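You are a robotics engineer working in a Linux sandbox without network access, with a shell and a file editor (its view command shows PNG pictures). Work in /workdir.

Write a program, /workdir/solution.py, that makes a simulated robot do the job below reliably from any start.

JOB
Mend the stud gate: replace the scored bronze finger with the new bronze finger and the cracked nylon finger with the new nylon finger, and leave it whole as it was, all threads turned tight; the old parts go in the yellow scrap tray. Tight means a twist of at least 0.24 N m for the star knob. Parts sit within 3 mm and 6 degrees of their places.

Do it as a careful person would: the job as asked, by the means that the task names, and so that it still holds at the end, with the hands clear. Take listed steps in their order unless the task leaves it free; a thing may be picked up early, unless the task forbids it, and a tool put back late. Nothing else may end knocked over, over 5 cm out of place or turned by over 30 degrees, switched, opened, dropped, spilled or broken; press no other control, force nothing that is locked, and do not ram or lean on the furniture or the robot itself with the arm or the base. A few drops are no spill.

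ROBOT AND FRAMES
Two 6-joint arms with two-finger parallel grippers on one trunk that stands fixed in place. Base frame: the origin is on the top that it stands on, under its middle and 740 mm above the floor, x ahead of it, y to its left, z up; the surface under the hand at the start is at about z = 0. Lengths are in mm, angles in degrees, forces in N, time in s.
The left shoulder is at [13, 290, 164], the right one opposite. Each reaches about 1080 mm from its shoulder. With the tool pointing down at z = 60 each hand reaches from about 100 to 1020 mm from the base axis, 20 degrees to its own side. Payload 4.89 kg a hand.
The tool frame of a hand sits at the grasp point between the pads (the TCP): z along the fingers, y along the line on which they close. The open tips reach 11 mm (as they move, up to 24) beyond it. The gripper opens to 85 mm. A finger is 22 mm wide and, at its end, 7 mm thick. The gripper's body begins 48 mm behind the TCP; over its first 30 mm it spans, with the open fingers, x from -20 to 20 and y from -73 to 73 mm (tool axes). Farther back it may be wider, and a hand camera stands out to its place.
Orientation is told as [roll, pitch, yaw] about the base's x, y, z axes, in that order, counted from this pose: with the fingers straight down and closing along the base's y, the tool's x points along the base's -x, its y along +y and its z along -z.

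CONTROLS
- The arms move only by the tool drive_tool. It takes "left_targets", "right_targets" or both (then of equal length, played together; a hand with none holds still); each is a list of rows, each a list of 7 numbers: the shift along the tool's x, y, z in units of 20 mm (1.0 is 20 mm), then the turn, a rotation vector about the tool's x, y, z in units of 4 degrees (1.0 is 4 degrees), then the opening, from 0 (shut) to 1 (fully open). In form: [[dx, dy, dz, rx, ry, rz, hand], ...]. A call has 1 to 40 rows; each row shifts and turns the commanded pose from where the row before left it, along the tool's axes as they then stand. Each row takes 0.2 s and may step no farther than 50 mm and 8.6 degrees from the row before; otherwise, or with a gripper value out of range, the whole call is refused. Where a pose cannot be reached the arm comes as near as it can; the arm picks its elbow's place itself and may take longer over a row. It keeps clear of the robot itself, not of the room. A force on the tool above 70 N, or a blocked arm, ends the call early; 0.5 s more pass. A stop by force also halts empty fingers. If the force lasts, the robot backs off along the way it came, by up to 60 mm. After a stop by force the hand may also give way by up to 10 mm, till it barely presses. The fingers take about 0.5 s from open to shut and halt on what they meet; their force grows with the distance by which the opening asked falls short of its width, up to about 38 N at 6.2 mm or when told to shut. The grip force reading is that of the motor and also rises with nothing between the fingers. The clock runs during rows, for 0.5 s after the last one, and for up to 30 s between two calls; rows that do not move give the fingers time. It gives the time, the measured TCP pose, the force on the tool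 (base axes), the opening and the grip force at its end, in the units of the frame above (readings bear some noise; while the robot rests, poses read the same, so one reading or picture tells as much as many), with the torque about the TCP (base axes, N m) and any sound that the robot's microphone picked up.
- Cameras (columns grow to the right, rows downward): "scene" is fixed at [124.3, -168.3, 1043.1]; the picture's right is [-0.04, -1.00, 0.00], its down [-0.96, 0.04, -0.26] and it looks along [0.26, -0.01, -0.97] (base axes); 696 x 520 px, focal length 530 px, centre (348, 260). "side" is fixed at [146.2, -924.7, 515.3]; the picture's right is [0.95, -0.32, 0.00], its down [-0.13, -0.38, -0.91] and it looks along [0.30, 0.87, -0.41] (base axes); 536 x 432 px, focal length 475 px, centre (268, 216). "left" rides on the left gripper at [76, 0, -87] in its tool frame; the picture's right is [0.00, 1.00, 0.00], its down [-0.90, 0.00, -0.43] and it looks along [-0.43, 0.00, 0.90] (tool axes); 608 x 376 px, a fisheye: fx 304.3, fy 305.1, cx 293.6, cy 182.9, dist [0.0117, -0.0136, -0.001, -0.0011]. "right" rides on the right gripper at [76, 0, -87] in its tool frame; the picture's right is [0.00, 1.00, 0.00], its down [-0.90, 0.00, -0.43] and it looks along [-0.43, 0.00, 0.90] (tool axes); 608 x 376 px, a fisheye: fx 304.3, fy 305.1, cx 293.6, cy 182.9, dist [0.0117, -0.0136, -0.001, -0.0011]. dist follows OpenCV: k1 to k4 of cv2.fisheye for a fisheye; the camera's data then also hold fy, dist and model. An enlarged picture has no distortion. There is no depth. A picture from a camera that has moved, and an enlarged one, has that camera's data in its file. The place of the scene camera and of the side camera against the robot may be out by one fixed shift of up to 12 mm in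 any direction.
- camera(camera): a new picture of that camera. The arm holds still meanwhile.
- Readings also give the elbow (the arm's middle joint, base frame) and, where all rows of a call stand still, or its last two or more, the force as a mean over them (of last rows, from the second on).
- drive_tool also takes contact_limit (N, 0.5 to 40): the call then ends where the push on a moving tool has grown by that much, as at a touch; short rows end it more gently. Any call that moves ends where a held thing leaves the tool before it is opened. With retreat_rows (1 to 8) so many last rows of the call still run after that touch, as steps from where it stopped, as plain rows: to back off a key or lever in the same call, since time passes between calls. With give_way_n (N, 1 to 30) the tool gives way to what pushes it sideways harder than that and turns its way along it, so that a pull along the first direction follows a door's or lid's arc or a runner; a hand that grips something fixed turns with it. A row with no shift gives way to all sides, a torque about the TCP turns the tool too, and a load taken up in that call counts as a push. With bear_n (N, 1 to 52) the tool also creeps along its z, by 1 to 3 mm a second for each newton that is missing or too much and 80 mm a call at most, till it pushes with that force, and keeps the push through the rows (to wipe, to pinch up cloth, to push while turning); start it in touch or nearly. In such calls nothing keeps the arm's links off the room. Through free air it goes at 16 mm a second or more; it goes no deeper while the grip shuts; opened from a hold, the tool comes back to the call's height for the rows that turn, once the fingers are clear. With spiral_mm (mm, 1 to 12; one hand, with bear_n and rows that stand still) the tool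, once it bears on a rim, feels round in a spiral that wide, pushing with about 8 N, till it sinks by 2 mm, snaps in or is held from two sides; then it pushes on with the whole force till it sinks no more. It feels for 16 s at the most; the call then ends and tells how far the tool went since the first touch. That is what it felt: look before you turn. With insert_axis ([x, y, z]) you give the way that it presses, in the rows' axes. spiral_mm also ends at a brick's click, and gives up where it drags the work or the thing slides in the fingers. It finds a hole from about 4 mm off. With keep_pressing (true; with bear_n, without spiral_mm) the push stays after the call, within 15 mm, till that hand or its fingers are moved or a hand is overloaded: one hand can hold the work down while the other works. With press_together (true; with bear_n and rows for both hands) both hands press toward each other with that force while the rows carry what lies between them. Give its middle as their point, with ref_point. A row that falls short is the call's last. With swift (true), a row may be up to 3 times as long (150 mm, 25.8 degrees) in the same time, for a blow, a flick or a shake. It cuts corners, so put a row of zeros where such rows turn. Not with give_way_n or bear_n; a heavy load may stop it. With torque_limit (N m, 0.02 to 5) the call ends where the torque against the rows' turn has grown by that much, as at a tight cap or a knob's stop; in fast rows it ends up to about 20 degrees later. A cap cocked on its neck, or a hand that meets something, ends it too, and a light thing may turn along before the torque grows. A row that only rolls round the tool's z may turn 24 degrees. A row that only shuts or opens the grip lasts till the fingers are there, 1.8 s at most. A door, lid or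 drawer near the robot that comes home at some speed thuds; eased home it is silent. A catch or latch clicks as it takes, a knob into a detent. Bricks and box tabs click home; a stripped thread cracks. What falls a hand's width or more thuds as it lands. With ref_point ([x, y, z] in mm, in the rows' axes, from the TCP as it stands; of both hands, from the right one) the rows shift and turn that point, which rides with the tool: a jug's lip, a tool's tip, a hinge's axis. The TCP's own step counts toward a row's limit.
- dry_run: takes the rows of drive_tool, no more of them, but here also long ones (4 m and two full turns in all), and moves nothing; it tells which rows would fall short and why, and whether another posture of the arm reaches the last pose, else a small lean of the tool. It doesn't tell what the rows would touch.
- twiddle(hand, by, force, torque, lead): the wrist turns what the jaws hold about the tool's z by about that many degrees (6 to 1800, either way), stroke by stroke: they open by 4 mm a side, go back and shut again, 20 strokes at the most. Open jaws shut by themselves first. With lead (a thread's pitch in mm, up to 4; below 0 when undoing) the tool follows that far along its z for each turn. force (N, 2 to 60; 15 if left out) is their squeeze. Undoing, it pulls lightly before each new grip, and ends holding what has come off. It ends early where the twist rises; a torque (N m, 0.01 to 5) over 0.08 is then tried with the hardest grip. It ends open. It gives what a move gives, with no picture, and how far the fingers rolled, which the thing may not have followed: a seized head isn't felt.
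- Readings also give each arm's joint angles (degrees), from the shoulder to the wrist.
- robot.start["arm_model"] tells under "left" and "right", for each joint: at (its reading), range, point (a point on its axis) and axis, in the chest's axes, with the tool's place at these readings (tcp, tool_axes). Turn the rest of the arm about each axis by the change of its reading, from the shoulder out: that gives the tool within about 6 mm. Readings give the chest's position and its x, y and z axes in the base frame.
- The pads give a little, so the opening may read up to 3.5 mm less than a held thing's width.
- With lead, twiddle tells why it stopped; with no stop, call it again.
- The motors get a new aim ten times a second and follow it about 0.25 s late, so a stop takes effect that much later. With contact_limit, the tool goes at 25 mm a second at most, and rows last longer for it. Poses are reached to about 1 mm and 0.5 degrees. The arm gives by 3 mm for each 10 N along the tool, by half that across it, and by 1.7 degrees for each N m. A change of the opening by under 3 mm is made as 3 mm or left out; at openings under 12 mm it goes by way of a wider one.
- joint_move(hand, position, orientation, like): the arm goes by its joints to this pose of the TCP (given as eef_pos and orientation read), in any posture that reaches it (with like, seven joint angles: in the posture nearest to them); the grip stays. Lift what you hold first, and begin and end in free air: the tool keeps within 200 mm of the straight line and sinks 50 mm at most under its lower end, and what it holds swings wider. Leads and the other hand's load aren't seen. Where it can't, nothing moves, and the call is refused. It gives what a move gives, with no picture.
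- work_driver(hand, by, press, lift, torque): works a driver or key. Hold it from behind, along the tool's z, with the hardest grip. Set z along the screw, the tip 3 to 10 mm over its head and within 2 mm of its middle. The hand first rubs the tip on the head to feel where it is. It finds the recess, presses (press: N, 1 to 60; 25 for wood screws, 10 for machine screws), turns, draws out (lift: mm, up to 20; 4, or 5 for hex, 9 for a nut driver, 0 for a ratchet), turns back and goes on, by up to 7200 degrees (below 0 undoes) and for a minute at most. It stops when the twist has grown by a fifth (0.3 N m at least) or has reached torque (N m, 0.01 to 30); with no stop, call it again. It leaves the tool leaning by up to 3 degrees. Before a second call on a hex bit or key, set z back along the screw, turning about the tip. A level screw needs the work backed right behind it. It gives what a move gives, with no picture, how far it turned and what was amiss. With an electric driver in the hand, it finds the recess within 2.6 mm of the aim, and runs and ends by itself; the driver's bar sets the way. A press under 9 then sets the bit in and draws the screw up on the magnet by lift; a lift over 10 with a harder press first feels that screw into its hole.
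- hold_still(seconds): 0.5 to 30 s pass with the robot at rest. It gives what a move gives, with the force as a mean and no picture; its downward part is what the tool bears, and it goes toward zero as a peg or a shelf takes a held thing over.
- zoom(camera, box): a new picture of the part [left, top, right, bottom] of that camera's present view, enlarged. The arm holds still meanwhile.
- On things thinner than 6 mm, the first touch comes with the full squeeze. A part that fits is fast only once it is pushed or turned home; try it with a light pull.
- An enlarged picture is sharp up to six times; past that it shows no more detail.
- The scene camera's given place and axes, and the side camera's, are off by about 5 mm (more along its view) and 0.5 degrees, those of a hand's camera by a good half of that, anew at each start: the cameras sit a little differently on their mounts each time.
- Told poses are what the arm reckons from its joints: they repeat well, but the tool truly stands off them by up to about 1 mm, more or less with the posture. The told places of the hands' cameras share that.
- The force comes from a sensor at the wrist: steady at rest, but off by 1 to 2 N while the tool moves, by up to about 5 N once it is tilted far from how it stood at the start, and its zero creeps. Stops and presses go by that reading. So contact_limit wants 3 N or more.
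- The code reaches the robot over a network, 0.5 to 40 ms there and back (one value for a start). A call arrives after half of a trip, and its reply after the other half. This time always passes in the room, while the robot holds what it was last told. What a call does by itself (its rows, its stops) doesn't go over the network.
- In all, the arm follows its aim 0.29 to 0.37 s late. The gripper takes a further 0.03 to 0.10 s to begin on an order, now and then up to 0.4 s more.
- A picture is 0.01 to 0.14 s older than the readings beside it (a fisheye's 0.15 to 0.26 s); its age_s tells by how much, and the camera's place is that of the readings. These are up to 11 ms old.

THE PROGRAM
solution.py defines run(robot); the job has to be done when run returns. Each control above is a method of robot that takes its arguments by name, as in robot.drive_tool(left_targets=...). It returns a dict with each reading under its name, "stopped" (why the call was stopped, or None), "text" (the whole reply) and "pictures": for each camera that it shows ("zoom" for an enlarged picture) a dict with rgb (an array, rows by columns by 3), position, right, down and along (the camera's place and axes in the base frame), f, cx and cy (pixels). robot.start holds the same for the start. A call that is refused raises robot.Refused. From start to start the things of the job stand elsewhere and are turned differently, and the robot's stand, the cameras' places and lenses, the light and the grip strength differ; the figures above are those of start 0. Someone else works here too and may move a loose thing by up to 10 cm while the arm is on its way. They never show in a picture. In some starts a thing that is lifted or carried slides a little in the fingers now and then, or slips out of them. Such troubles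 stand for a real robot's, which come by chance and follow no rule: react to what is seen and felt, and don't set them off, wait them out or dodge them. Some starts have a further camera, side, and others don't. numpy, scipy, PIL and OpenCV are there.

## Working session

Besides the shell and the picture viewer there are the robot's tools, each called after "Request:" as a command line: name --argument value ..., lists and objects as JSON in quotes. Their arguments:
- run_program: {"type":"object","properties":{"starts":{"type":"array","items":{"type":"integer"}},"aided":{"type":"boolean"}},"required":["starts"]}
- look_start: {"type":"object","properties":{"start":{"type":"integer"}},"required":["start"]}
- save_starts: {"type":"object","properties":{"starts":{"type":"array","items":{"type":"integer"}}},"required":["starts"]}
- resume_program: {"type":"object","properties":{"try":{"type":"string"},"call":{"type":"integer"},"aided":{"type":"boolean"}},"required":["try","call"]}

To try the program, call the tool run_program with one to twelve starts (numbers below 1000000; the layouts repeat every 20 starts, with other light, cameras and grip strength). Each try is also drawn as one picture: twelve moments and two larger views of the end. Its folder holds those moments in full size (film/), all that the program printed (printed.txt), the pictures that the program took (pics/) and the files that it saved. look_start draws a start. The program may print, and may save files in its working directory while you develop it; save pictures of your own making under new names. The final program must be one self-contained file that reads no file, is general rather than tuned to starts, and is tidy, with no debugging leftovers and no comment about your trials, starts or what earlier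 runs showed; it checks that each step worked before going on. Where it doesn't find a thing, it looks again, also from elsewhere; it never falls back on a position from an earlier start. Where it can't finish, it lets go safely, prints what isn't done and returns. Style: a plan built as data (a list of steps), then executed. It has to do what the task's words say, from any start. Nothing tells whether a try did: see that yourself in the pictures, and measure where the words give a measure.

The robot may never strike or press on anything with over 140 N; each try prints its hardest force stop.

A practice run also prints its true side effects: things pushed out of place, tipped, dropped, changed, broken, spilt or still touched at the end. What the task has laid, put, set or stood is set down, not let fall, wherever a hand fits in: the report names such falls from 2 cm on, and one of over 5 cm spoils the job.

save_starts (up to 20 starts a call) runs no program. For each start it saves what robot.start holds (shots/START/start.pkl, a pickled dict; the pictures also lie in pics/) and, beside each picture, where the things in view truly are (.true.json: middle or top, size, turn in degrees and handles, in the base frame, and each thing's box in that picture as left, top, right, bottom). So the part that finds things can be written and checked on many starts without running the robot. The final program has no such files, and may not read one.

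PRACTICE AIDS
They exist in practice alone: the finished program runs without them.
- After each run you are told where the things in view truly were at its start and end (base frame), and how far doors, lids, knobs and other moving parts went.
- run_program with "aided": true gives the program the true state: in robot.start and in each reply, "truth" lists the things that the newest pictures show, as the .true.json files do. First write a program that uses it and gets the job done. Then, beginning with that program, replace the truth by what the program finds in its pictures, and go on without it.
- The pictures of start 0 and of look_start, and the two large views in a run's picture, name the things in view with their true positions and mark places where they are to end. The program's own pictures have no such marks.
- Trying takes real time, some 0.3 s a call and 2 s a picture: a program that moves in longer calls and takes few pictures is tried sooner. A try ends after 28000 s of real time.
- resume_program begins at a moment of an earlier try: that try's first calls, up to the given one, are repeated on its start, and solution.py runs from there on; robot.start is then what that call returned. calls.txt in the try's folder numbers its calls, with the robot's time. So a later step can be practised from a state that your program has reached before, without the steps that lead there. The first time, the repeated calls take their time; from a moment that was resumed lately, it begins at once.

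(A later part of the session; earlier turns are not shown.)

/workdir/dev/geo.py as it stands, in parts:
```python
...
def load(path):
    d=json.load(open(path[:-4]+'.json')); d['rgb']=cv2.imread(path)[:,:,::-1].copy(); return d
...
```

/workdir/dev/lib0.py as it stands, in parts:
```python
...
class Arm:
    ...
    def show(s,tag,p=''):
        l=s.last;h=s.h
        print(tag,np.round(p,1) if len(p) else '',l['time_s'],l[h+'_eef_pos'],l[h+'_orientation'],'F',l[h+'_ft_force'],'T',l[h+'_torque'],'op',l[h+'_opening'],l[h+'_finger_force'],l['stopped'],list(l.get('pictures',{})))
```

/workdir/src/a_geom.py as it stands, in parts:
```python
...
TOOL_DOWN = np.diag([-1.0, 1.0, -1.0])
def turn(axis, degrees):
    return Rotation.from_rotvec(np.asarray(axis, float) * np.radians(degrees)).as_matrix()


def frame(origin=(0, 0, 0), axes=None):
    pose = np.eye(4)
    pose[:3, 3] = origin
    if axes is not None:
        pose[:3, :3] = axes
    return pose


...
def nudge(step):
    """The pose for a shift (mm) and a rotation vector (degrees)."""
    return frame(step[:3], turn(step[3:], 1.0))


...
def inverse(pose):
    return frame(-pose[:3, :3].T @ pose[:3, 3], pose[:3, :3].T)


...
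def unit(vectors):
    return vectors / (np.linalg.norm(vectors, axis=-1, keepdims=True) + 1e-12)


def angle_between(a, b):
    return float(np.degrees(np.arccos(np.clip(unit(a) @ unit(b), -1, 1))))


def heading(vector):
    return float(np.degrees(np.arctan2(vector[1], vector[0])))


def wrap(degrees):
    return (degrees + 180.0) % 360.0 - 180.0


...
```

```bash
cd /workdir && cat dev/geo.py && cat dev/par.json && cat dev/mont.py
```

```text
import sys,json,glob
exec(open('/workdir/src/a_geom.py').read())
def load(path):
    d=json.load(open(path[:-4]+'.json')); d['rgb']=cv2.imread(path)[:,:,::-1].copy(); return d
class V:
    def __init__(s,d):
        s.d=d; A=np.stack([d['right'],d['down'],d['along']],1); u,_,v=np.linalg.svd(A); s.told=frame(d['position'],u@v)
        s.im=cv2.GaussianBlur(np.log(d['rgb'].astype(np.float32)+12),(0,0),1.0)
    def proj(s,P,corr):
        c=carry(inverse(s.told@corr),P); return c[:,:2]/c[:,2:]*s.d['f']+[s.d['cx'],s.d['cy']]
def edges(prisms):
    E=[e for p in prisms if p.drawn for e in p.edges()]
    return [np.array([e[k] for e in E]) for k in range(5)]
def fitgeo(builder,par,views,free,sig=None,occ=None,Ls=(14,10,6,4,3,3),out=None):
    """views: list of (V,camera key,builder key)"""
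    par=dict(par); sig=sig or {}; par0=dict(par)
    def corr(par,k): return nudge(np.array([par.get(f'{k}{i}',0.) for i in range(6)]))
    for it,L in enumerate(Ls+(0,)):
        M=[];ims=[]
        for v,k,bk in views:
            pr,T=builder(par,bk); A,B,F,O,S=edges(pr); sh=Shape(pr,1e3)
            n=np.maximum(1,np.round(np.linalg.norm(B-A,axis=1)/2.5)).astype(int)
            idx=np.repeat(np.arange(len(A)),n); fr=np.concatenate([(np.arange(m)+.5)/m for m in n])
            P=A[idx]+(B-A)[idx]*fr[:,None]; eye=carry(inverse(T),(v.told@corr(par,k))[:3,3]); w=unit(eye-P)
            f1=(w*F[idx]).sum(1);f2=(w*O[idx]).sum(1)
            ok=(f1*f2<0)|(S[idx]&(f1>.1)&(f2>.1)); ok&=~sh.hides(eye,P,.1)&(sh.distance(P)>-.1)
            uv=v.proj(carry(T,P),corr(par,k)); t=unit(v.proj(carry(T,P+unit(B-A)[idx]*.1),corr(par,k))-uv); nr=t[:,::-1]*[1,-1]
            H,W=v.im.shape[:2]; ok&=(uv>8).all(1)&(uv<[W-8,H-8]).all(1)
            if occ: ok&=~occ(v,k,uv)
            idx,fr,uv,nr=idx[ok],fr[ok],uv[ok],nr[ok]
            if L==0:
                im=cv2.resize(v.d['rgb'][:,:,::-1],None,fx=2,fy=2,interpolation=cv2.INTER_CUBIC)
                for u in uv: cv2.circle(im,(int((u[0]*2)*4),int((u[1]*2)*4)),5,(0,0,255),-1,cv2.LINE_AA,2)
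                ims.append(im); continue
            s=np.arange(-L-1,L+1.01,.5); q=(uv[:,None]+nr[:,None]*s[:,None]-.5).astype(np.float32)
            pf=cv2.remap(v.im,q[...,0],q[...,1],cv2.INTER_LINEAR); g=np.linalg.norm(pf[:,2:]-pf[:,:-2],axis=2); s=s[1:-1]
            pk=(g[:,1:-1]>=g[:,2:])&(g[:,1:-1]>g[:,:-2]); sc=np.minimum(g[:,1:-1],.25)*pk*np.exp(-.5*(s[1:-1]/(.6*L))**2); j=sc.argmax(1)+1; r=np.arange(len(j))
            d=s[j]+.25*(g[r,j-1]-g[r,j+1])/(g[r,j-1]-2*g[r,j]+g[r,j+1]-1e-9); good=(g[r,j]>.04)&(sc.max(1)>0)
            M.append((idx[good],fr[good],(uv+nr*d[:,None])[good],nr[good]))
        if L==0: break
        def res(par):
            R=[];cache={}
            for (v,k,bk),(idx,fr,m,nr) in zip(views,M):
                if bk not in cache: pr,T=builder(par,bk); cache[bk]=(edges(pr),T)
                (A,B,*_),T=cache[bk]; R.append(((v.proj(carry(T,A[idx]+(B-A)[idx]*fr[:,None]),corr(par,k))-m)*nr).sum(1))
            return np.concatenate(R)
        r0=res(par); J=np.stack([(res({**par,k:par.get(k,0)+.01})-r0)/.01 for k in free],1); pw=np.array([1/sig.get(k,3.)**2 for k in free]); x0=np.array([par.get(k,0)-par0.get(k,0) for k in free]); dx=np.zeros(len(free))
        for _ in range(8):
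            w=1/(1+((r0+J@dx)/(.2*L))**2)**2; dx=-np.linalg.solve(J.T@(J*w[:,None])+np.diag(pw),J.T@(w*r0)+pw*x0)
        for k,d in zip(free,dx): par[k]=par.get(k,0)+d
        rr=r0+J@dx
    print('n',len(rr),'med',np.median(abs(rr)).round(2),{k:round(float(par[k]),2) for k in free})
    if out:
        sys.path.insert(0,'/workdir/dev'); from mont import mont; mont(ims,out,min(3,len(ims)),760)
    return par
def finger(p): return [Prism([[52.5,8],[p['fs'],8],[-52.5,p['ft']],[-52.5,-p['ft']],[p['fs'],-8],[52.5,-8]],-10,10),Prism(disc(p['hx'],0,p['hr']),-10,10,hollow=True)]
def gate(p,bk):
    pr=[Prism(rounded(p['px0'],p['px1'],-p['py'],p['py'],6),0,p['pz']),Prism(box(p['bx0'],p['bx1'],-p['by'],p['by']),p['pz'],30),
        Prism(box(p['bx0'],p['bx1'],-p['cy'],p['cy']),30,p['wz']),Prism(box(p['rx0'],p['rx1'],-p['ry'],p['ry']),p['pz'],p['rz']),Prism(disc(0,0,p['sr']),38,p['sz'])]
    for s in (1,-1):
        pr+=[Prism(box(p['bx0'],p['bx1'],s*p['wy0'],s*p['wy1']),30,p['wz']),Prism(disc(p['pinx'],s*26,p['pinr']),30,p['pinz']),Prism(disc(0,s*p['dy'],p['dr']),38,p['dz']),Prism(disc(p['fx'],s*p['fy'],p['fr']),p['rz'],p['fz'])]
    for k in '12': pr.append(Prism(box(p['l'+k]-p['lw'],p['l'+k]+p['lw'],-p['ly'],p['ly']),p['pz'],p['lz']))
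    if bk in('f','c'):
        for s in (1,-1): pr+=[Prism(q.outline+[p['fx0'],s*26],30,50,hollow=q.hollow) for q in finger(p)]
    if bk=='c':
        pr+=[Prism(rounded(-p['cx_'],p['cx_'],-p['cy_'],p['cy_'],p['cr']),p['cz0'],p['cz1'])]+[Prism(rounded(-26,26,*sorted((s*p['cf'],s*50)),2.5),38,p['cz0']) for s in (1,-1)]
        pr+=[Prism(disc(0,0,20),72,85,drawn=False)]
    return pr,flat(330+p.get('gx',0),-80+p.get('gy',0),p.get('gz',0),p.get('gyaw',0))
if __name__=='__main__':
    par=dict(px0=-86,px1=84,py=75,pz=8,bx0=-43,bx1=43,by=50,cy=17,wz=38,rx0=46,rx1=83,ry=43,rz=50,sr=4,sz=69,wy0=35,wy1=49,pinx=32,pinr=4,pinz=43,dy=43,dr=3,dz=47,fx=73,fy=26,fr=4.5,fz=63,l1=-58,l2=-75,lw=2.5,ly=73,lz=28,fs=-34.5,ft=2,hx=41.5,hr=4.5,fx0=-9.5,cx_=26,cy_=50,cr=3,cz0=50.5,cz1=58.5,cf=35)
    R='/workdir/runs/'
    views=[(V(load(R+f'006_start0/pics/{n}_zoom.png')),'h','e') for n in (103,105,107)]+[(V(load(R+'006_start0/pics/111_zoom.png')),'s','e'),(V(load(R+'004_start0/pics/055_zoom.png')),'h','f'),(V(load(R+'002_start0/pics/013_zoom.png')),'h','c'),
      (V(load(R+'006_start0/pics/101_zoom.png')),'h','e'),(V(load(R+'004_start0/pics/053_zoom.png')),'h','f')]+[(V(load(R+f'002_start0/pics/0{n}_zoom.png')),'h','c') for n in (17,20,23,27,30)]+[(V(load(R+'002_start0/pics/007_zoom.png')),'s','c')]
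    occ=lambda v,k,uv: (uv[:,1]>450)&(abs(uv[:,0]-295)>195)&(k=='h')
    cams=[f'{k}{i}' for k in 'hs' for i in range(6)]
    sig={**{f'{k}{i}':.3 for k in 'hs' for i in (3,4,5)},'s0':8,'s1':8,'s2':8}
    par=fitgeo(gate,par,views,cams+['gx','gy'],sig,occ,Ls=(30,20,14))
    par=fitgeo(gate,par,views,[k for k in par if k not in('cz1','wz')],sig,occ,Ls=(16,12,10,6,4,3,3))
    fitgeo(gate,par,views[:6],['gx'],sig,occ,Ls=(3,),out='/workdir/view/a.png')
    json.dump(par,open('/workdir/dev/par.json','w'))
{"px0": -80.29016575450507, "px1": 84.27908310170136, "py": 74.87080259290485, "pz": 8.137344948047222, "bx0": -40.28327145819537, "bx1": 45.31889348918041, "by": 50.2067276080697, "cy": 16.80160115956795, "wz": 38, "rx0": 47.243210074213344, "rx1": 84.60401830230967, "ry": 43.59371786510286, "rz": 45.99391393609806, "sr": 3.882263672115698, "sz": 67.20261997818369, "wy0": 34.85545046430182, "wy1": 49.32847408900447, "pinx": 33.11742611568386, "pinr": 3.904020566911021, "pinz": 40.8888422122596, "dy": 42.74693153235117, "dr": 2.99333270371543, "dz": 46.19027294569891, "fx": 75.78947595605831, "fy": 26.03187391484155, "fr": 4.058796797710268, "fz": 62.484019776673, "l1": -57.20839251009383, "l2": -74.12409210098029, "lw": 2.0374540806018864, "ly": 72.36841499290102, "lz": 28.13546813350886, "fs": -38.79362489934647, "ft": 2.139450595613412, "hx": 42.62371293732621, "hr": 4.247354367345963, "fx0": -9.659190577393058, "cx_": 26.158147799275287, "cy_": 49.91327710377649, "cr": 2.9230650149740205, "cz0": 58.3901242603698, "cz1": 58.5, "cf": 35.63029551552877, "h0": 2.077903038980717, "h1": 0.08051772935710814, "h2": 0.38549615381725455, "h3": 0.0677024574468409, "h4": -0.00607437168378946, "h5": -0.10891152952281069, "s0": 9.682387113100445, "s1": -12.523930444343002, "s2": -9.573696505296775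, "s3": -0.5999231387638397, "s4": -0.45030190709396156, "s5": 0.04541390010300845, "gx": 0.35123932722721735, "gy": -0.6649587519302822}import sys,cv2,numpy as np,os
def mont(files,out,cols=3,size=None,label=True):
    ims=[cv2.imread(f) if isinstance(f,str) else f for f in files]
    if size: ims=[cv2.resize(i,None,fx=size/max(i.shape[:2]),fy=size/max(i.shape[:2]),interpolation=cv2.INTER_AREA if size<max(i.shape[:2]) else cv2.INTER_CUBIC) for i in ims]
    H=max(i.shape[0] for i in ims);W=max(i.shape[1] for i in ims)
    rows=-(-len(ims)//cols)
    M=np.zeros((rows*H,cols*W,3),np.uint8)
    for k,i in enumerate(ims):
        y,x=k//cols*H,k%cols*W
        M[y:y+i.shape[0],x:x+i.shape[1]]=i
        if label and isinstance(files[k],str): cv2.putText(M,os.path.basename(files[k])[:-4],(x+5,y+18),0,.55,(0,255,255),2)
    cv2.imwrite(out,M)
if __name__=='__main__':
    mont(sys.argv[4:],sys.argv[1],int(sys.argv[2]),int(sys.argv[3]) or None)
```

```bash
cd /workdir && python3 dev/mont.py view/a.png 3 600 runs/002_start0/pics/013_zoom.png runs/004_start0/pics/055_zoom.png runs/006_start0/pics/103_zoom.png runs/004_start0/pics/024_*left.png runs/004_start0/pics/040_left.png runs/006_start0/pics/117_left.png 2>&1 | tail -3; ls runs/004_start0/pics | head -80
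```

```text
    if size: ims=[cv2.resize(i,None,fx=size/max(i.shape[:2]),fy=size/max(i.shape[:2]),interpolation=cv2.INTER_AREA if size<max(i.shape[:2]) else cv2.INTER_CUBIC) for i in ims]
                                                ^^^^^^^
AttributeError: 'NoneType' object has no attribute 'shape'
020_zoom.json
020_zoom.png
023_zoom.json
023_zoom.png
024_zoom.json
024_zoom.png
030_scene.json
030_scene.png
031_zoom.json
031_zoom.png
034_zoom.json
034_zoom.png
035_zoom.json
035_zoom.png
039_zoom.json
039_zoom.png
040_left.json
040_left.png
044_zoom.json
044_zoom.png
050_scene.json
050_scene.png
053_zoom.json
053_zoom.png
055_zoom.json
055_zoom.png
057_zoom.json
057_zoom.png
060_zoom.json
060_zoom.png
061_zoom.json
061_zoom.png
```

View /workdir/start0/pics/000_scene.png

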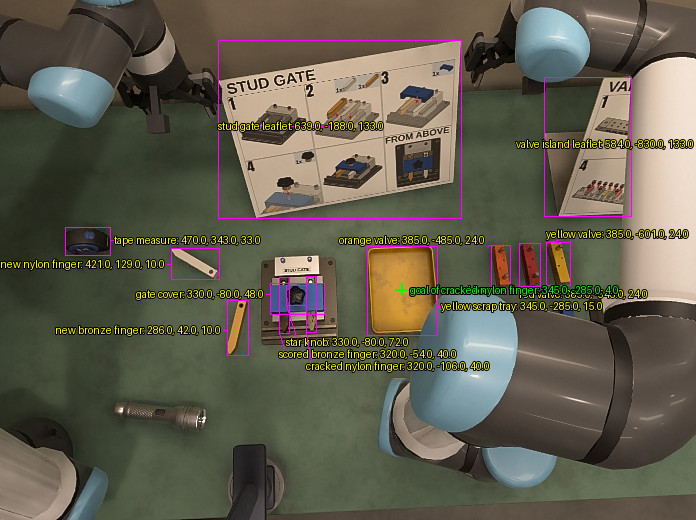

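```bash
cd /workdir && python3 dev/mont.py view/a.png 3 600 runs/002_start0/pics/013_zoom.png runs/004_start0/pics/055_zoom.png runs/006_start0/pics/103_zoom.png runs/004_start0/pics/024_zoom.png runs/004_start0/pics/040_left.png runs/006_start0/pics/117_left.png; python3 dev/mont.py view/b.png 5 380 shots/{0..19}/pics/000_scene.png
```

```text
(no output)
```

View /workdir/view/a.png

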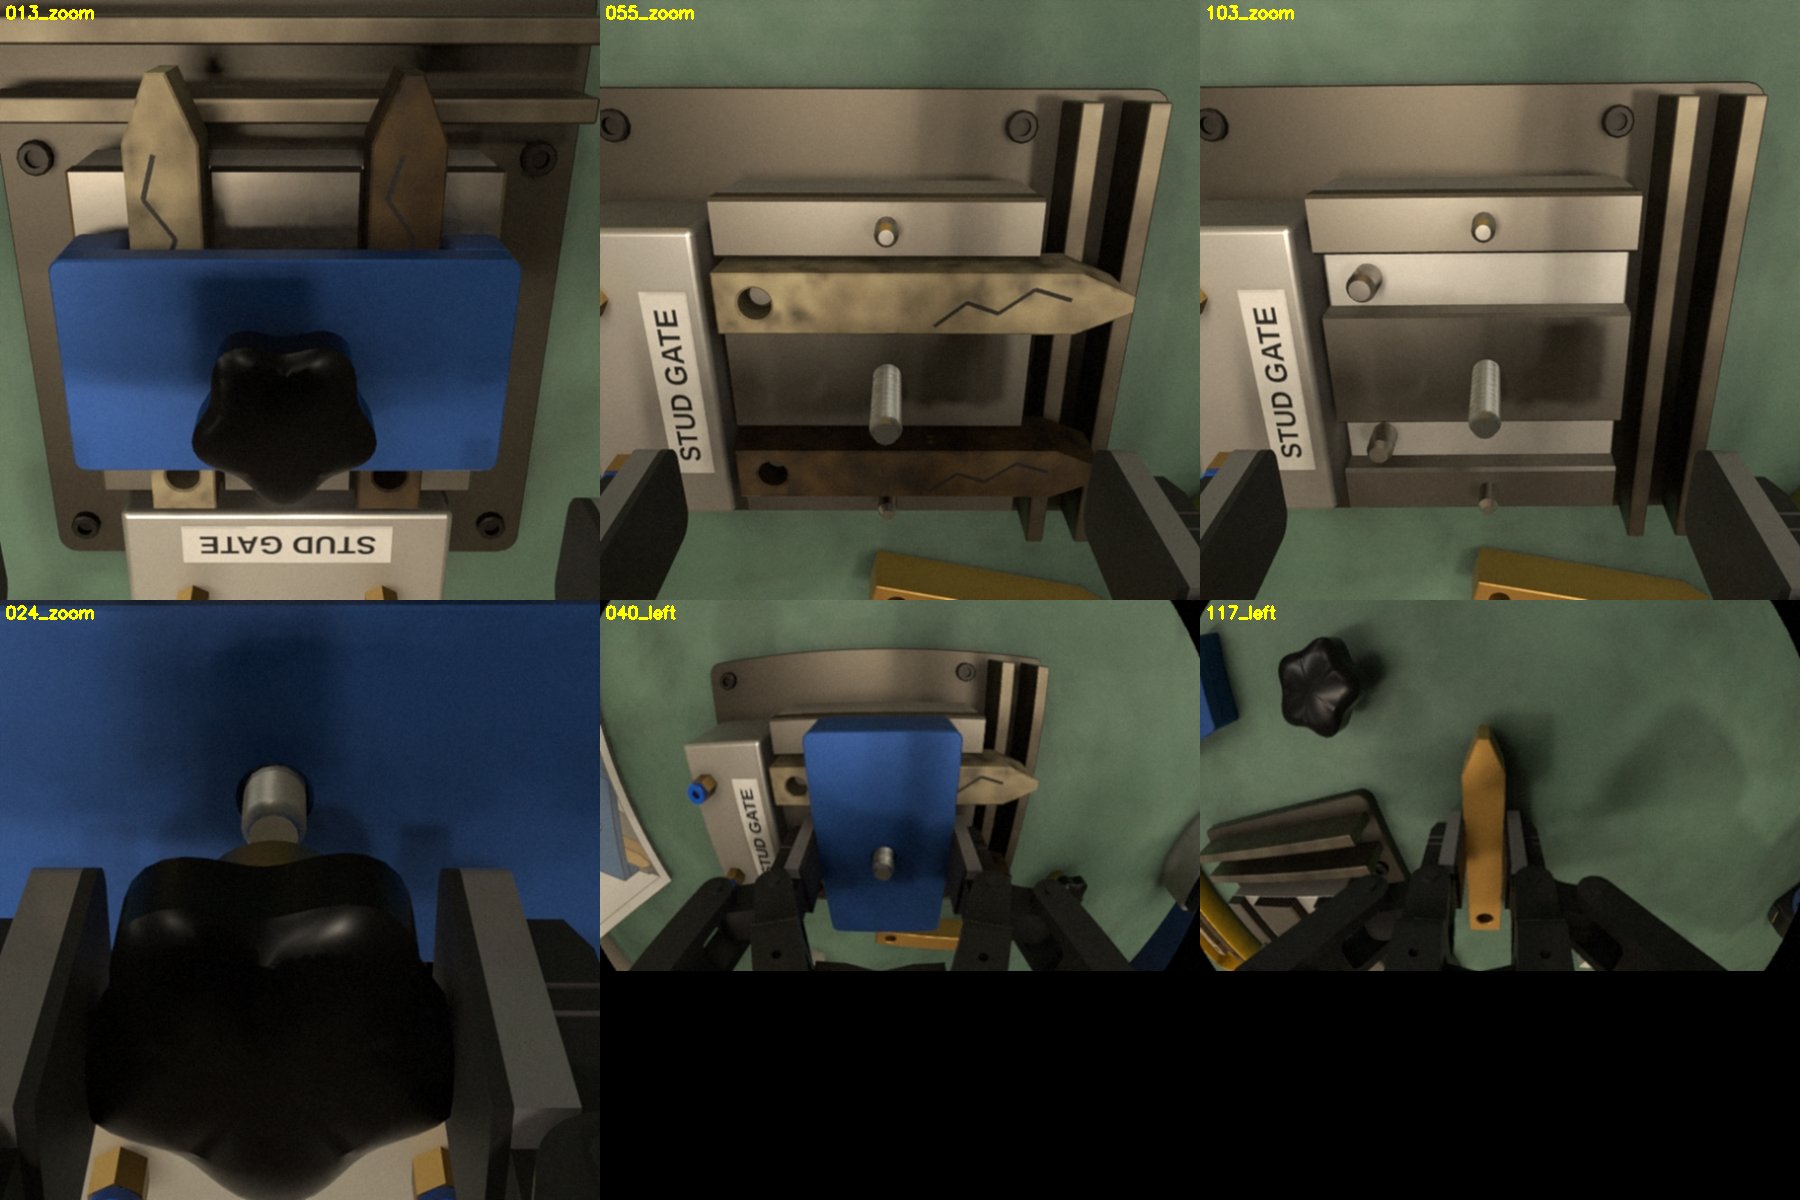

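View /workdir/view/b.png

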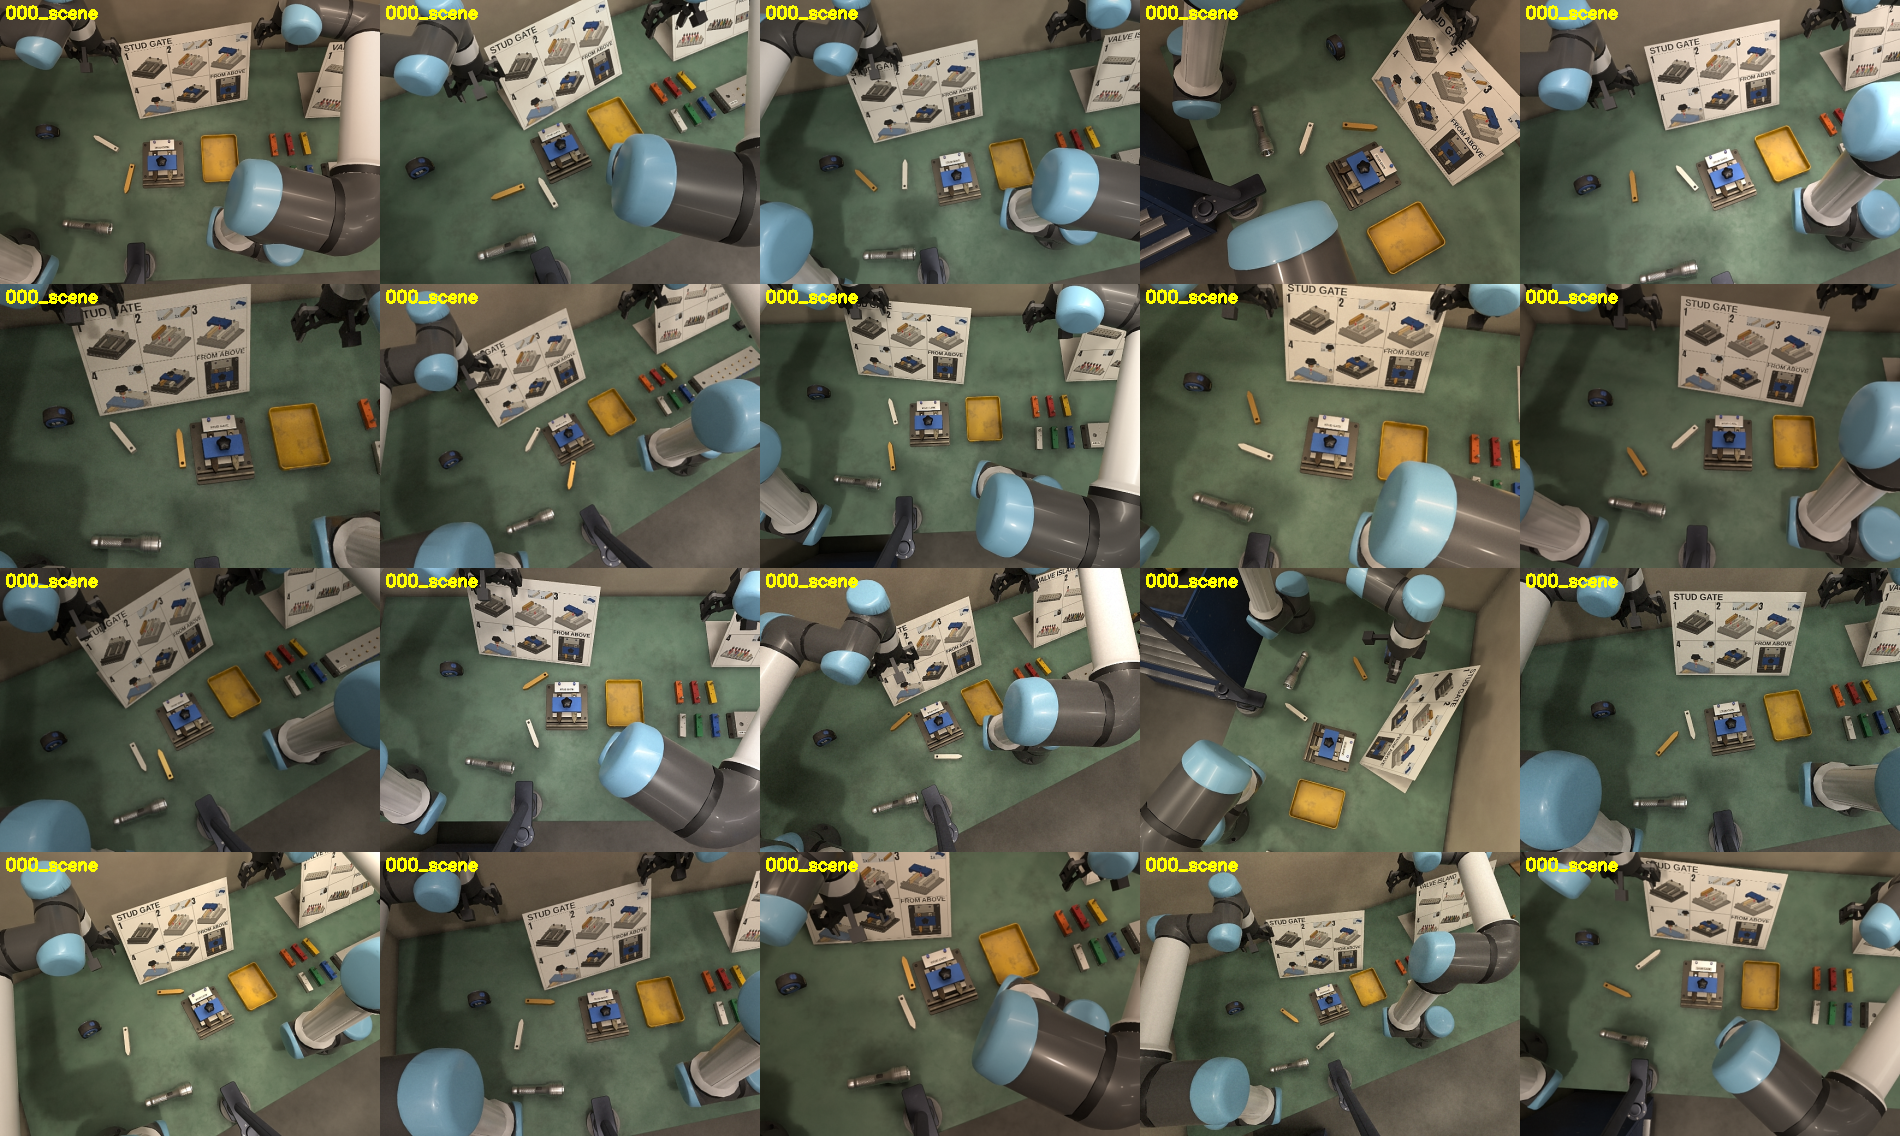

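```bash
cd /workdir && cat > /tmp/q.py <<'E'
import pickle,numpy as np,json
exec(open('src/a_geom.py').read())
np.set_printoptions(precision=2,suppress=True,linewidth=200)
for k in range(20):
    s=pickle.load(open(f'shots/{k}/start.pkl','rb'))
    T=frame(s['left_eef_pos'],Rotation.from_euler('xyz',s['left_orientation'],degrees=True).as_matrix()@TOOL_DOWN)
    p=s['pictures']['left']; C=inverse(T)@frame(p['position'],np.stack([p['right'],p['down'],p['along']],1))
    q=s['pictures']['scene']
    print(k,C[:3,3],C[:3,2],p['rgb'].shape,round(p['f']),p['cx'],p['cy'],p.get('model'),'|',np.array(q['position']).round(),q['rgb'].shape[:2],round(q['f']),list(s['pictures']),np.array(s['arm_model']['left']['joints'][0]['point']) if 'joints' in s['arm_model']['left'] else '')
print(json.dumps(s['arm_model']['left'],default=lambda a:np.round(a,2).tolist()))
print({k:v for k,v in s.items() if k not in('pictures','arm_model','text')})
for f in ['runs/002_start0/pics/013_zoom.json','runs/004_start0/pics/024_zoom.json','runs/002_start0/pics/002_zoom.json']: print(open(f).read().replace('\n','').replace('  ',''))
E
python3 /tmp/q.py; cat shots/1/pics/000_scene.true.json | python3 -c "
import json,sys
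d=json.load(sys.stdin)
for t in (d if isinstance(d,list) else d['things']): print({k:v for k,v in t.items() if k not in('box',)})"
```

```text
0 [ 76.1  -0.9 -87.3] [-0.43 -0.    0.9 ] (376, 608, 3) 304 293.6 182.9 fisheye | [ 124. -168. 1043.] (520, 696) 530 ['scene', 'right', 'left', 'side'] 
1 [ 75.85   0.58 -86.67] [-0.43 -0.    0.9 ] (376, 608, 3) 304 293.6 182.9 fisheye | [-36. -45. 947.] (520, 696) 573 ['scene', 'right', 'left', 'side'] 
2 [ 75.7  -0.6 -86.9] [-0.43  0.    0.9 ] (376, 608, 3) 304 293.6 182.9 fisheye | [  64.  -65. 1054.] (520, 696) 550 ['scene', 'right', 'left', 'side'] 
3 [ 77.4   -0.35 -87.1 ] [-0.43  0.    0.9 ] (376, 608, 3) 304 293.6 182.9 fisheye | [ 111. -310.  969.] (520, 696) 646 ['scene', 'right', 'left', 'side'] 
4 [ 76.8   -0.35 -87.  ] [-0.43  0.    0.9 ] (376, 608, 3) 304 293.6 182.9 fisheye | [  63.   31. 1011.] (520, 696) 582 ['scene', 'right', 'left', 'side'] 
5 [ 75.65  -0.4  -87.13] [-0.43 -0.    0.9 ] (376, 608, 3) 304 293.6 182.9 fisheye | [ 44.  33. 950.] (520, 696) 681 ['scene', 'right', 'left', 'side'] 
6 [ 75.25  -0.6  -86.03] [-0.43 -0.    0.9 ] (376, 608, 3) 304 293.6 182.9 fisheye | [ 31.  88. 985.] (520, 696) 488 ['scene', 'right', 'left', 'side'] 
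7 [ 76.9  -0.8 -87. ] [-0.43  0.    0.9 ] (376, 608, 3) 304 293.6 182.9 fisheye | [  85. -153. 1018.] (520, 696) 503 ['scene', 'right', 'left', 'side'] 
8 [ 75.4   0.3 -87.2] [-0.43  0.    0.9 ] (376, 608, 3) 304 293.6 182.9 fisheye | [  60. -176.  981.] (520, 696) 645 ['scene', 'right', 'left', 'side'] 
9 [ 76.5   0.8 -87.3] [-0.43  0.    0.9 ] (376, 608, 3) 304 293.6 182.9 fisheye | [-20. -37. 998.] (520, 696) 608 ['scene', 'right', 'left', 'side'] 
10 [ 75.5   0.2 -87.1] [-0.43 -0.    0.9 ] (376, 608, 3) 304 293.6 182.9 fisheye | [ 26.  63. 948.] (520, 696) 521 ['scene', 'right', 'left', 'side'] 
11 [ 75.6    0.78 -87.  ] [-0.43 -0.    0.9 ] (376, 608, 3) 304 293.6 182.9 fisheye | [  59. -148. 1054.] (520, 696) 549 ['scene', 'right', 'left', 'side'] 
12 [ 76.3   1.  -87.4] [-0.43 -0.    0.9 ] (376, 608, 3) 304 293.6 182.9 fisheye | [ -22.  -35. 1010.] (520, 696) 478 ['scene', 'right', 'left', 'side'] 
13 [ 76.1   0.7 -86.8] [-0.43  0.    0.9 ] (376, 608, 3) 304 293.6 182.9 fisheye | [ 391. -292. 1137.] (520, 696) 562 ['scene', 'right', 'left', 'side'] 
14 [ 75.8    0.93 -87.2 ] [-0.43 -0.    0.9 ] (376, 608, 3) 304 293.6 182.9 fisheye | [ 66.  29. 968.] (520, 696) 524 ['scene', 'right', 'left', 'side'] 
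15 [ 76.6   -1.07 -87.1 ] [-0.43  0.    0.9 ] (376, 608, 3) 304 293.6 182.9 fisheye | [  98.  133. 1002.] (520, 696) 490 ['scene', 'right', 'left', 'side'] 
16 [ 76.1    0.93 -86.9 ] [-0.43 -0.    0.9 ] (376, 608, 3) 304 293.6 182.9 fisheye | [ 80.  73. 979.] (520, 696) 519 ['scene', 'right', 'left', 'side'] 
17 [ 76.8   1.  -87.2] [-0.43 -0.    0.9 ] (376, 608, 3) 304 293.6 182.9 fisheye | [  14.  -70. 1008.] (520, 696) 650 ['scene', 'right', 'left', 'side'] 
18 [ 77.25  -0.31 -87.27] [-0.43 -0.    0.9 ] (376, 608, 3) 304 293.6 182.9 fisheye | [   5.   34. 1063.] (520, 696) 425 ['scene', 'right', 'left', 'side'] 
19 [ 76.1   -0.37 -87.1 ] [-0.43 -0.    0.9 ] (376, 608, 3) 304 293.6 182.9 fisheye | [ 192. -196. 1066.] (520, 696) 541 ['scene', 'right', 'left', 'side'] 
{"at": [27.14, 19.26, 0.01, 73.91, 93.18, 89.99, 27.18], "range": [[-170.0, 170.0], [-95.0, 112.0], [0.0, 0.0], [2.0, 164.0], [-66.0, 273.0], [-170.0, 170.0], [-175.0, 175.0]], "point": [[60.0, 420.0, 0.0], [-3.0, 297.2, 0.0], [-3.0, 297.2, 0.0], [181.6, 349.8, 401.2], [529.9, 171.3, 379.6], [471.9, 58.2, 379.6], [560.9, 12.6, 279.6]], "axis": [[0.0, 0.0, -1.0], [0.4562, 0.8899, 0.0], [0.0, 0.0, 0.0], [0.4562, 0.8899, 0.0], [-0.4562, -0.8899, 0.0], [0.8899, -0.4562, 0.0001], [0.0, 0.0002, 1.0]], "slides": [false, false, false, false, false, false, false], "tcp": [560.9, 12.6, 137.5], "tool_axes": [[-1.0, -0.0007, 0.0], [-0.0007, 1.0, -0.0002], [0.0, -0.0002, -1.0]]}
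{'stopped': None, 'time_s': 0.0, 'left_eef_pos': [560.8, 12.6, 301.4], 'left_orientation': [0.0, 0.0, 0.1], 'left_ft_force': [0.1, 0.0, -0.2], 'left_torque': [0.01, 0.01, -0.01], 'left_opening': 85.3, 'left_finger_force': 0.2, 'left_joint angles': [27.1, 19.3, 0.0, 73.9, 93.2, 90.0, 27.2], 'left_elbow': [181.1, 350.0, 564.9], 'right_eef_pos': [504.3, -604.1, 276.0], 'right_orientation': [0.0, 0.0, 0.0], 'right_ft_force': [0.0, 0.0, 0.1], 'right_torque': [0.01, -0.01, -0.01], 'right_opening': 85.3, 'right_finger_force': 0.0, 'right_joint angles': [-38.8, -3.2, 0.0, 103.5, 100.3, 90.0, -38.7], 'right_elbow': [45.9, -399.9, 588.0], 'chest position': [0.1, -0.1, 164.1], 'chest axes': [[1.0, 0.0004, 0.0], [-0.0004, 1.0, 0.0], [0.0, 0.0, 1.0]]}
{"position": [253.6, -80.5, 216.3], "right": [-0.0005, 1.0, -0.0005], "down": [0.9031, 0.0008, 0.4294], "along": [0.4294, -0.0002, -0.9031], "f": 799.1, "cx": 299.4, "cy": 374.0, "age_s": 0.22}
{"position": [253.3, -80.1, 201.9], "right": [0.0035, 1.0, -0.0014], "down": [0.9024, -0.0025, 0.4309], "along": [0.4309, -0.0028, -0.9024], "f": 1262.4, "cx": 297.6, "cy": 138.6, "age_s": 0.237}
{"position": [124.3, -168.3, 1043.1], "right": [-0.0378, -0.9993, 0.0], "down": [-0.9647, 0.0365, -0.261], "along": [0.2608, -0.0099, -0.9653], "f": 2622.9, "cx": 595.6, "cy": 74.3, "age_s": 0.099}
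{'name': 'new bronze finger', 'centre': [281.0, 23.0, 10.0], 'size': [16.0, 105.0, 20.0], 'yaw': 177.0, 'tilt': 0, 'foot_top_z': [0.0, 20.0]}
{'name': 'new nylon finger', 'centre': [229.0, -86.0, 10.0], 'size': [16.0, 105.0, 20.0], 'yaw': 96.0, 'tilt': 0, 'foot_top_z': [0.0, 20.0]}
{'name': 'gate cover', 'centre': [330.0, -180.0, 48.0], 'size': [100.0, 52.0, 20.0], 'yaw': -90.0, 'tilt': 0, 'foot_top_z': [38.0, 59.0]}
{'name': 'star knob', 'centre': [330.0, -180.0, 72.0], 'size': [36.0, 34.0, 26.0], 'yaw': -90.0, 'tilt': 0, 'foot_top_z': [59.0, 85.0]}
{'name': 'scored bronze finger', 'centre': [321.0, -154.0, 40.0], 'size': [16.0, 105.0, 20.0], 'yaw': -90.0, 'tilt': 0, 'foot_top_z': [30.0, 50.0]}
{'name': 'cracked nylon finger', 'centre': [321.0, -206.0, 40.0], 'size': [16.0, 105.0, 20.0], 'yaw': -90.0, 'tilt': 0, 'foot_top_z': [30.0, 50.0]}
{'name': 'gate scrap', 'top': [345.0, -385.0, 4.0], 'size': [124.0, 164.0], 'yaw': -90.0}
{'name': 'orange valve', 'centre': [385.0, -585.0, 24.0], 'size': [20.0, 82.0, 47.0], 'yaw': -89.0, 'tilt': 0, 'foot_top_z': [0.0, 47.0]}
{'name': 'stud gate leaflet', 'centre': [588.0, -296.0, 133.0], 'size': [420.0, 193.0, 265.0], 'yaw': -82.0, 'tilt': 0, 'foot_top_z': [0.0, 265.0]}
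{'name': 'red valve', 'centre': [385.0, -643.0, 24.0], 'size': [20.0, 82.0, 47.0], 'yaw': -87.0, 'tilt': 0, 'foot_top_z': [0.0, 47.0]}
{'name': 'tape measure', 'centre': [470.0, 243.0, 33.0], 'size': [72.0, 32.0, 67.0], 'yaw': -85.0, 'tilt': 1, 'foot_top_z': [0.0, 67.0]}
{'name': 'white valve', 'centre': [263.0, -585.0, 24.0], 'size': [20.0, 82.0, 47.0], 'yaw': -95.0, 'tilt': 0, 'foot_top_z': [0.0, 47.0]}
{'name': 'yellow scrap tray', 'centre': [345.0, -385.0, 15.0], 'size': [130.0, 170.0, 30.0], 'yaw': -90.0, 'tilt': 0, 'foot_top_z': [0.0, 30.0]}
{'name': 'green valve', 'centre': [263.0, -643.0, 24.0], 'size': [20.0, 82.0, 47.0], 'yaw': -93.0, 'tilt': 0, 'foot_top_z': [0.0, 47.0]}
{'name': 'yellow valve', 'centre': [385.0, -701.0, 24.0], 'size': [20.0, 82.0, 47.0], 'yaw': -85.0, 'tilt': 0, 'foot_top_z': [0.0, 47.0]}
{'name': 'blue valve', 'centre': [263.0, -701.0, 24.0], 'size': [20.0, 82.0, 47.0], 'yaw': -91.0, 'tilt': 0, 'foot_top_z': [0.0, 47.0]}
```

```bash
cd /workdir && cat > src/c_arm.py <<'E'


# ---------------------------------------------------------------- the arms

FULL_OPENING = 85.0
BASE_AXIS = {"left": np.array([60.0, 420.0, 0.0]), "right": np.array([60.0, -420.0, 0.0])}
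SHOULDER_HEIGHT, WRIST_OFFSET, WRIST_LINK, WRIST_TO_TCP = 164.0, 134.0, 100.0, 242.0


def down(position, yaw):
    return frame(position, turn(Z, yaw) @ TOOL_DOWN)


def lean_and_yaw(pose):
    """Splits a tool's orientation into a lean (rotation vector, degrees) and a yaw."""
    way = pose[:3, 2]
    lean = unit(np.cross(-Z, way)) * angle_between(-Z, way)
    return lean, heading((turn(lean, -1.0) @ pose[:3, :3] @ TOOL_DOWN)[:, 0])


def swing(wrists, side):
    """The first joint's angle (radians) that brings the wrist's middle to these points."""
    away = wrists - BASE_AXIS[side]
    reach = np.maximum(np.hypot(away[..., 0], away[..., 1]), WRIST_OFFSET)
    return -np.arctan2(away[..., 1], away[..., 0]) - np.arcsin(WRIST_OFFSET / reach)


class Arm:
    """Drives one hand to absolute poses and keeps its last readings."""

    def __init__(self, robot, side):
        self.robot, self.side = robot, side
        self.take(robot.start)
        self.aim, self.asked_opening = self.pose, FULL_OPENING

    def take(self, reply):
        reading = lambda name: np.array(reply[f"{self.side}_{name}"], float)
        axes = Rotation.from_euler("xyz", reading("orientation"), degrees=True).as_matrix() @ TOOL_DOWN
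        self.pose, self.opening = frame(reading("eef_pos"), axes), float(reading("opening"))
        self.force, self.torque, self.stopped = reading("ft_force"), reading("torque"), reply["stopped"]

    def unwound(self, pose):
        """Lean and yaw, the yaw on the branch that keeps the last joint within its range."""
        lean, yaw = lean_and_yaw(pose)
        first = np.degrees(swing(pose[:3, 3] - WRIST_TO_TCP * pose[:3, 2], self.side))
        return np.r_[lean, wrap(yaw + first) - first]

    def path(self, start, goal, stride=40.0):
        first, last = self.unwound(start), self.unwound(goal)
        shift = goal[:3, 3] - start[:3, 3]
        angle = np.linalg.norm((last - first)[:3]) + abs(last[3] - first[3])
        count = int(np.ceil(max(np.linalg.norm(shift) / stride, angle / 8.0, 1.0)))
        poses = []
        for share in np.arange(1, count + 1) / count:
            angles = first + share * (last - first)
            poses.append(frame(start[:3, 3] + share * shift, turn(angles[:3], 1.0) @ turn(Z, angles[3]) @ TOOL_DOWN))
        return poses

    def rows(self, poses):
        steps = [inverse(a) @ b for a, b in zip([self.aim] + poses, poses)]
        return [[*(step[:3, 3] / 20).tolist(), *(Rotation.from_matrix(step[:3, :3]).as_rotvec(degrees=True) / 4).tolist(),
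                 self.asked_opening / FULL_OPENING] for step in steps]

    def move(self, *goals, opening=None, stride=40.0, rest=0, **limits):
        """Goes through the poses in straight lines. Tells whether it got there without a stop."""
        if opening is not None:
            self.asked_opening = float(np.clip(opening, 0, FULL_OPENING))
        poses = [self.aim]
        for goal in goals:
            poses += self.path(poses[-1], goal, stride)
        rows = self.rows(poses[1:] + [poses[-1]] * rest)
        for first in range(0, len(rows), 40):
            self.take(self.robot.drive_tool(**{f"{self.side}_targets": rows[first:first + 40]}, **limits))
            if self.stopped:
                break
        error = inverse(poses[-1]) @ self.pose
        step = np.r_[error[:3, 3], Rotation.from_matrix(error[:3, :3]).as_rotvec(degrees=True)]
        astray = self.stopped or "bear_n" in limits or np.abs(step).max() > 4
        self.aim = self.pose if astray else poses[-1] @ nudge(0.3 * step * (len(goals) > 0))
        return not astray

    def grip(self, opening):
        return self.move(opening=opening, rest=3)

    def twiddle(self, **how):
        self.take(self.robot.twiddle(hand=self.side, **how))
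        self.aim = self.pose
        return self.stopped or ""
E
cat > dev/exp_data.py <<'E'

import pickle
def truth(r,name): return [t for t in r['truth'] if t['name']==name][0]
def run(robot):
    L,R=Arm(robot,'left'),Arm(robot,'right')
    out={'truth':robot.start['truth'],'start':robot.start['pictures']['scene'],'views':[]}
    R.move(down([*R.pose[:2,3],430],0),down([430,-680,430],0))
    L.move(down([*L.pose[:2,3],400],0),down([450,330,400],0),rest=2)
    r=robot.camera(camera='scene'); out['scene']=r['pictures']['scene']; out['truth2']=r.get('truth')
    g=np.array(truth(robot.start,'gate cover')['centre']); 
    def look(tag,p,yaw):
        L.move(down(p,yaw),rest=2)
        out['views'].append((tag,L.pose,L.opening,robot.zoom(camera='left',box=[106,0,482,376])['pictures']['zoom']))
    look('high',[g[0]-30,g[1]+100,330],0)
    for yaw,z in((90,160),(0,190),(-90,160),(-180,160)): look('gate',[g[0],g[1],z],yaw)
    for n,yaw in(('new bronze finger',-90),('new nylon finger',-90)):
        c=truth(robot.start,n)['centre']; look(n,[c[0],c[1],150],yaw)
    look('tray',[g[0]+15,g[1]-205,160],-90)
    pickle.dump(out,open('data.pkl','wb'))
E
cat src/a_geom.py src/c_arm.py dev/exp_data.py > solution.py; python3 -c "import solution"
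```

```text
(no output)
```

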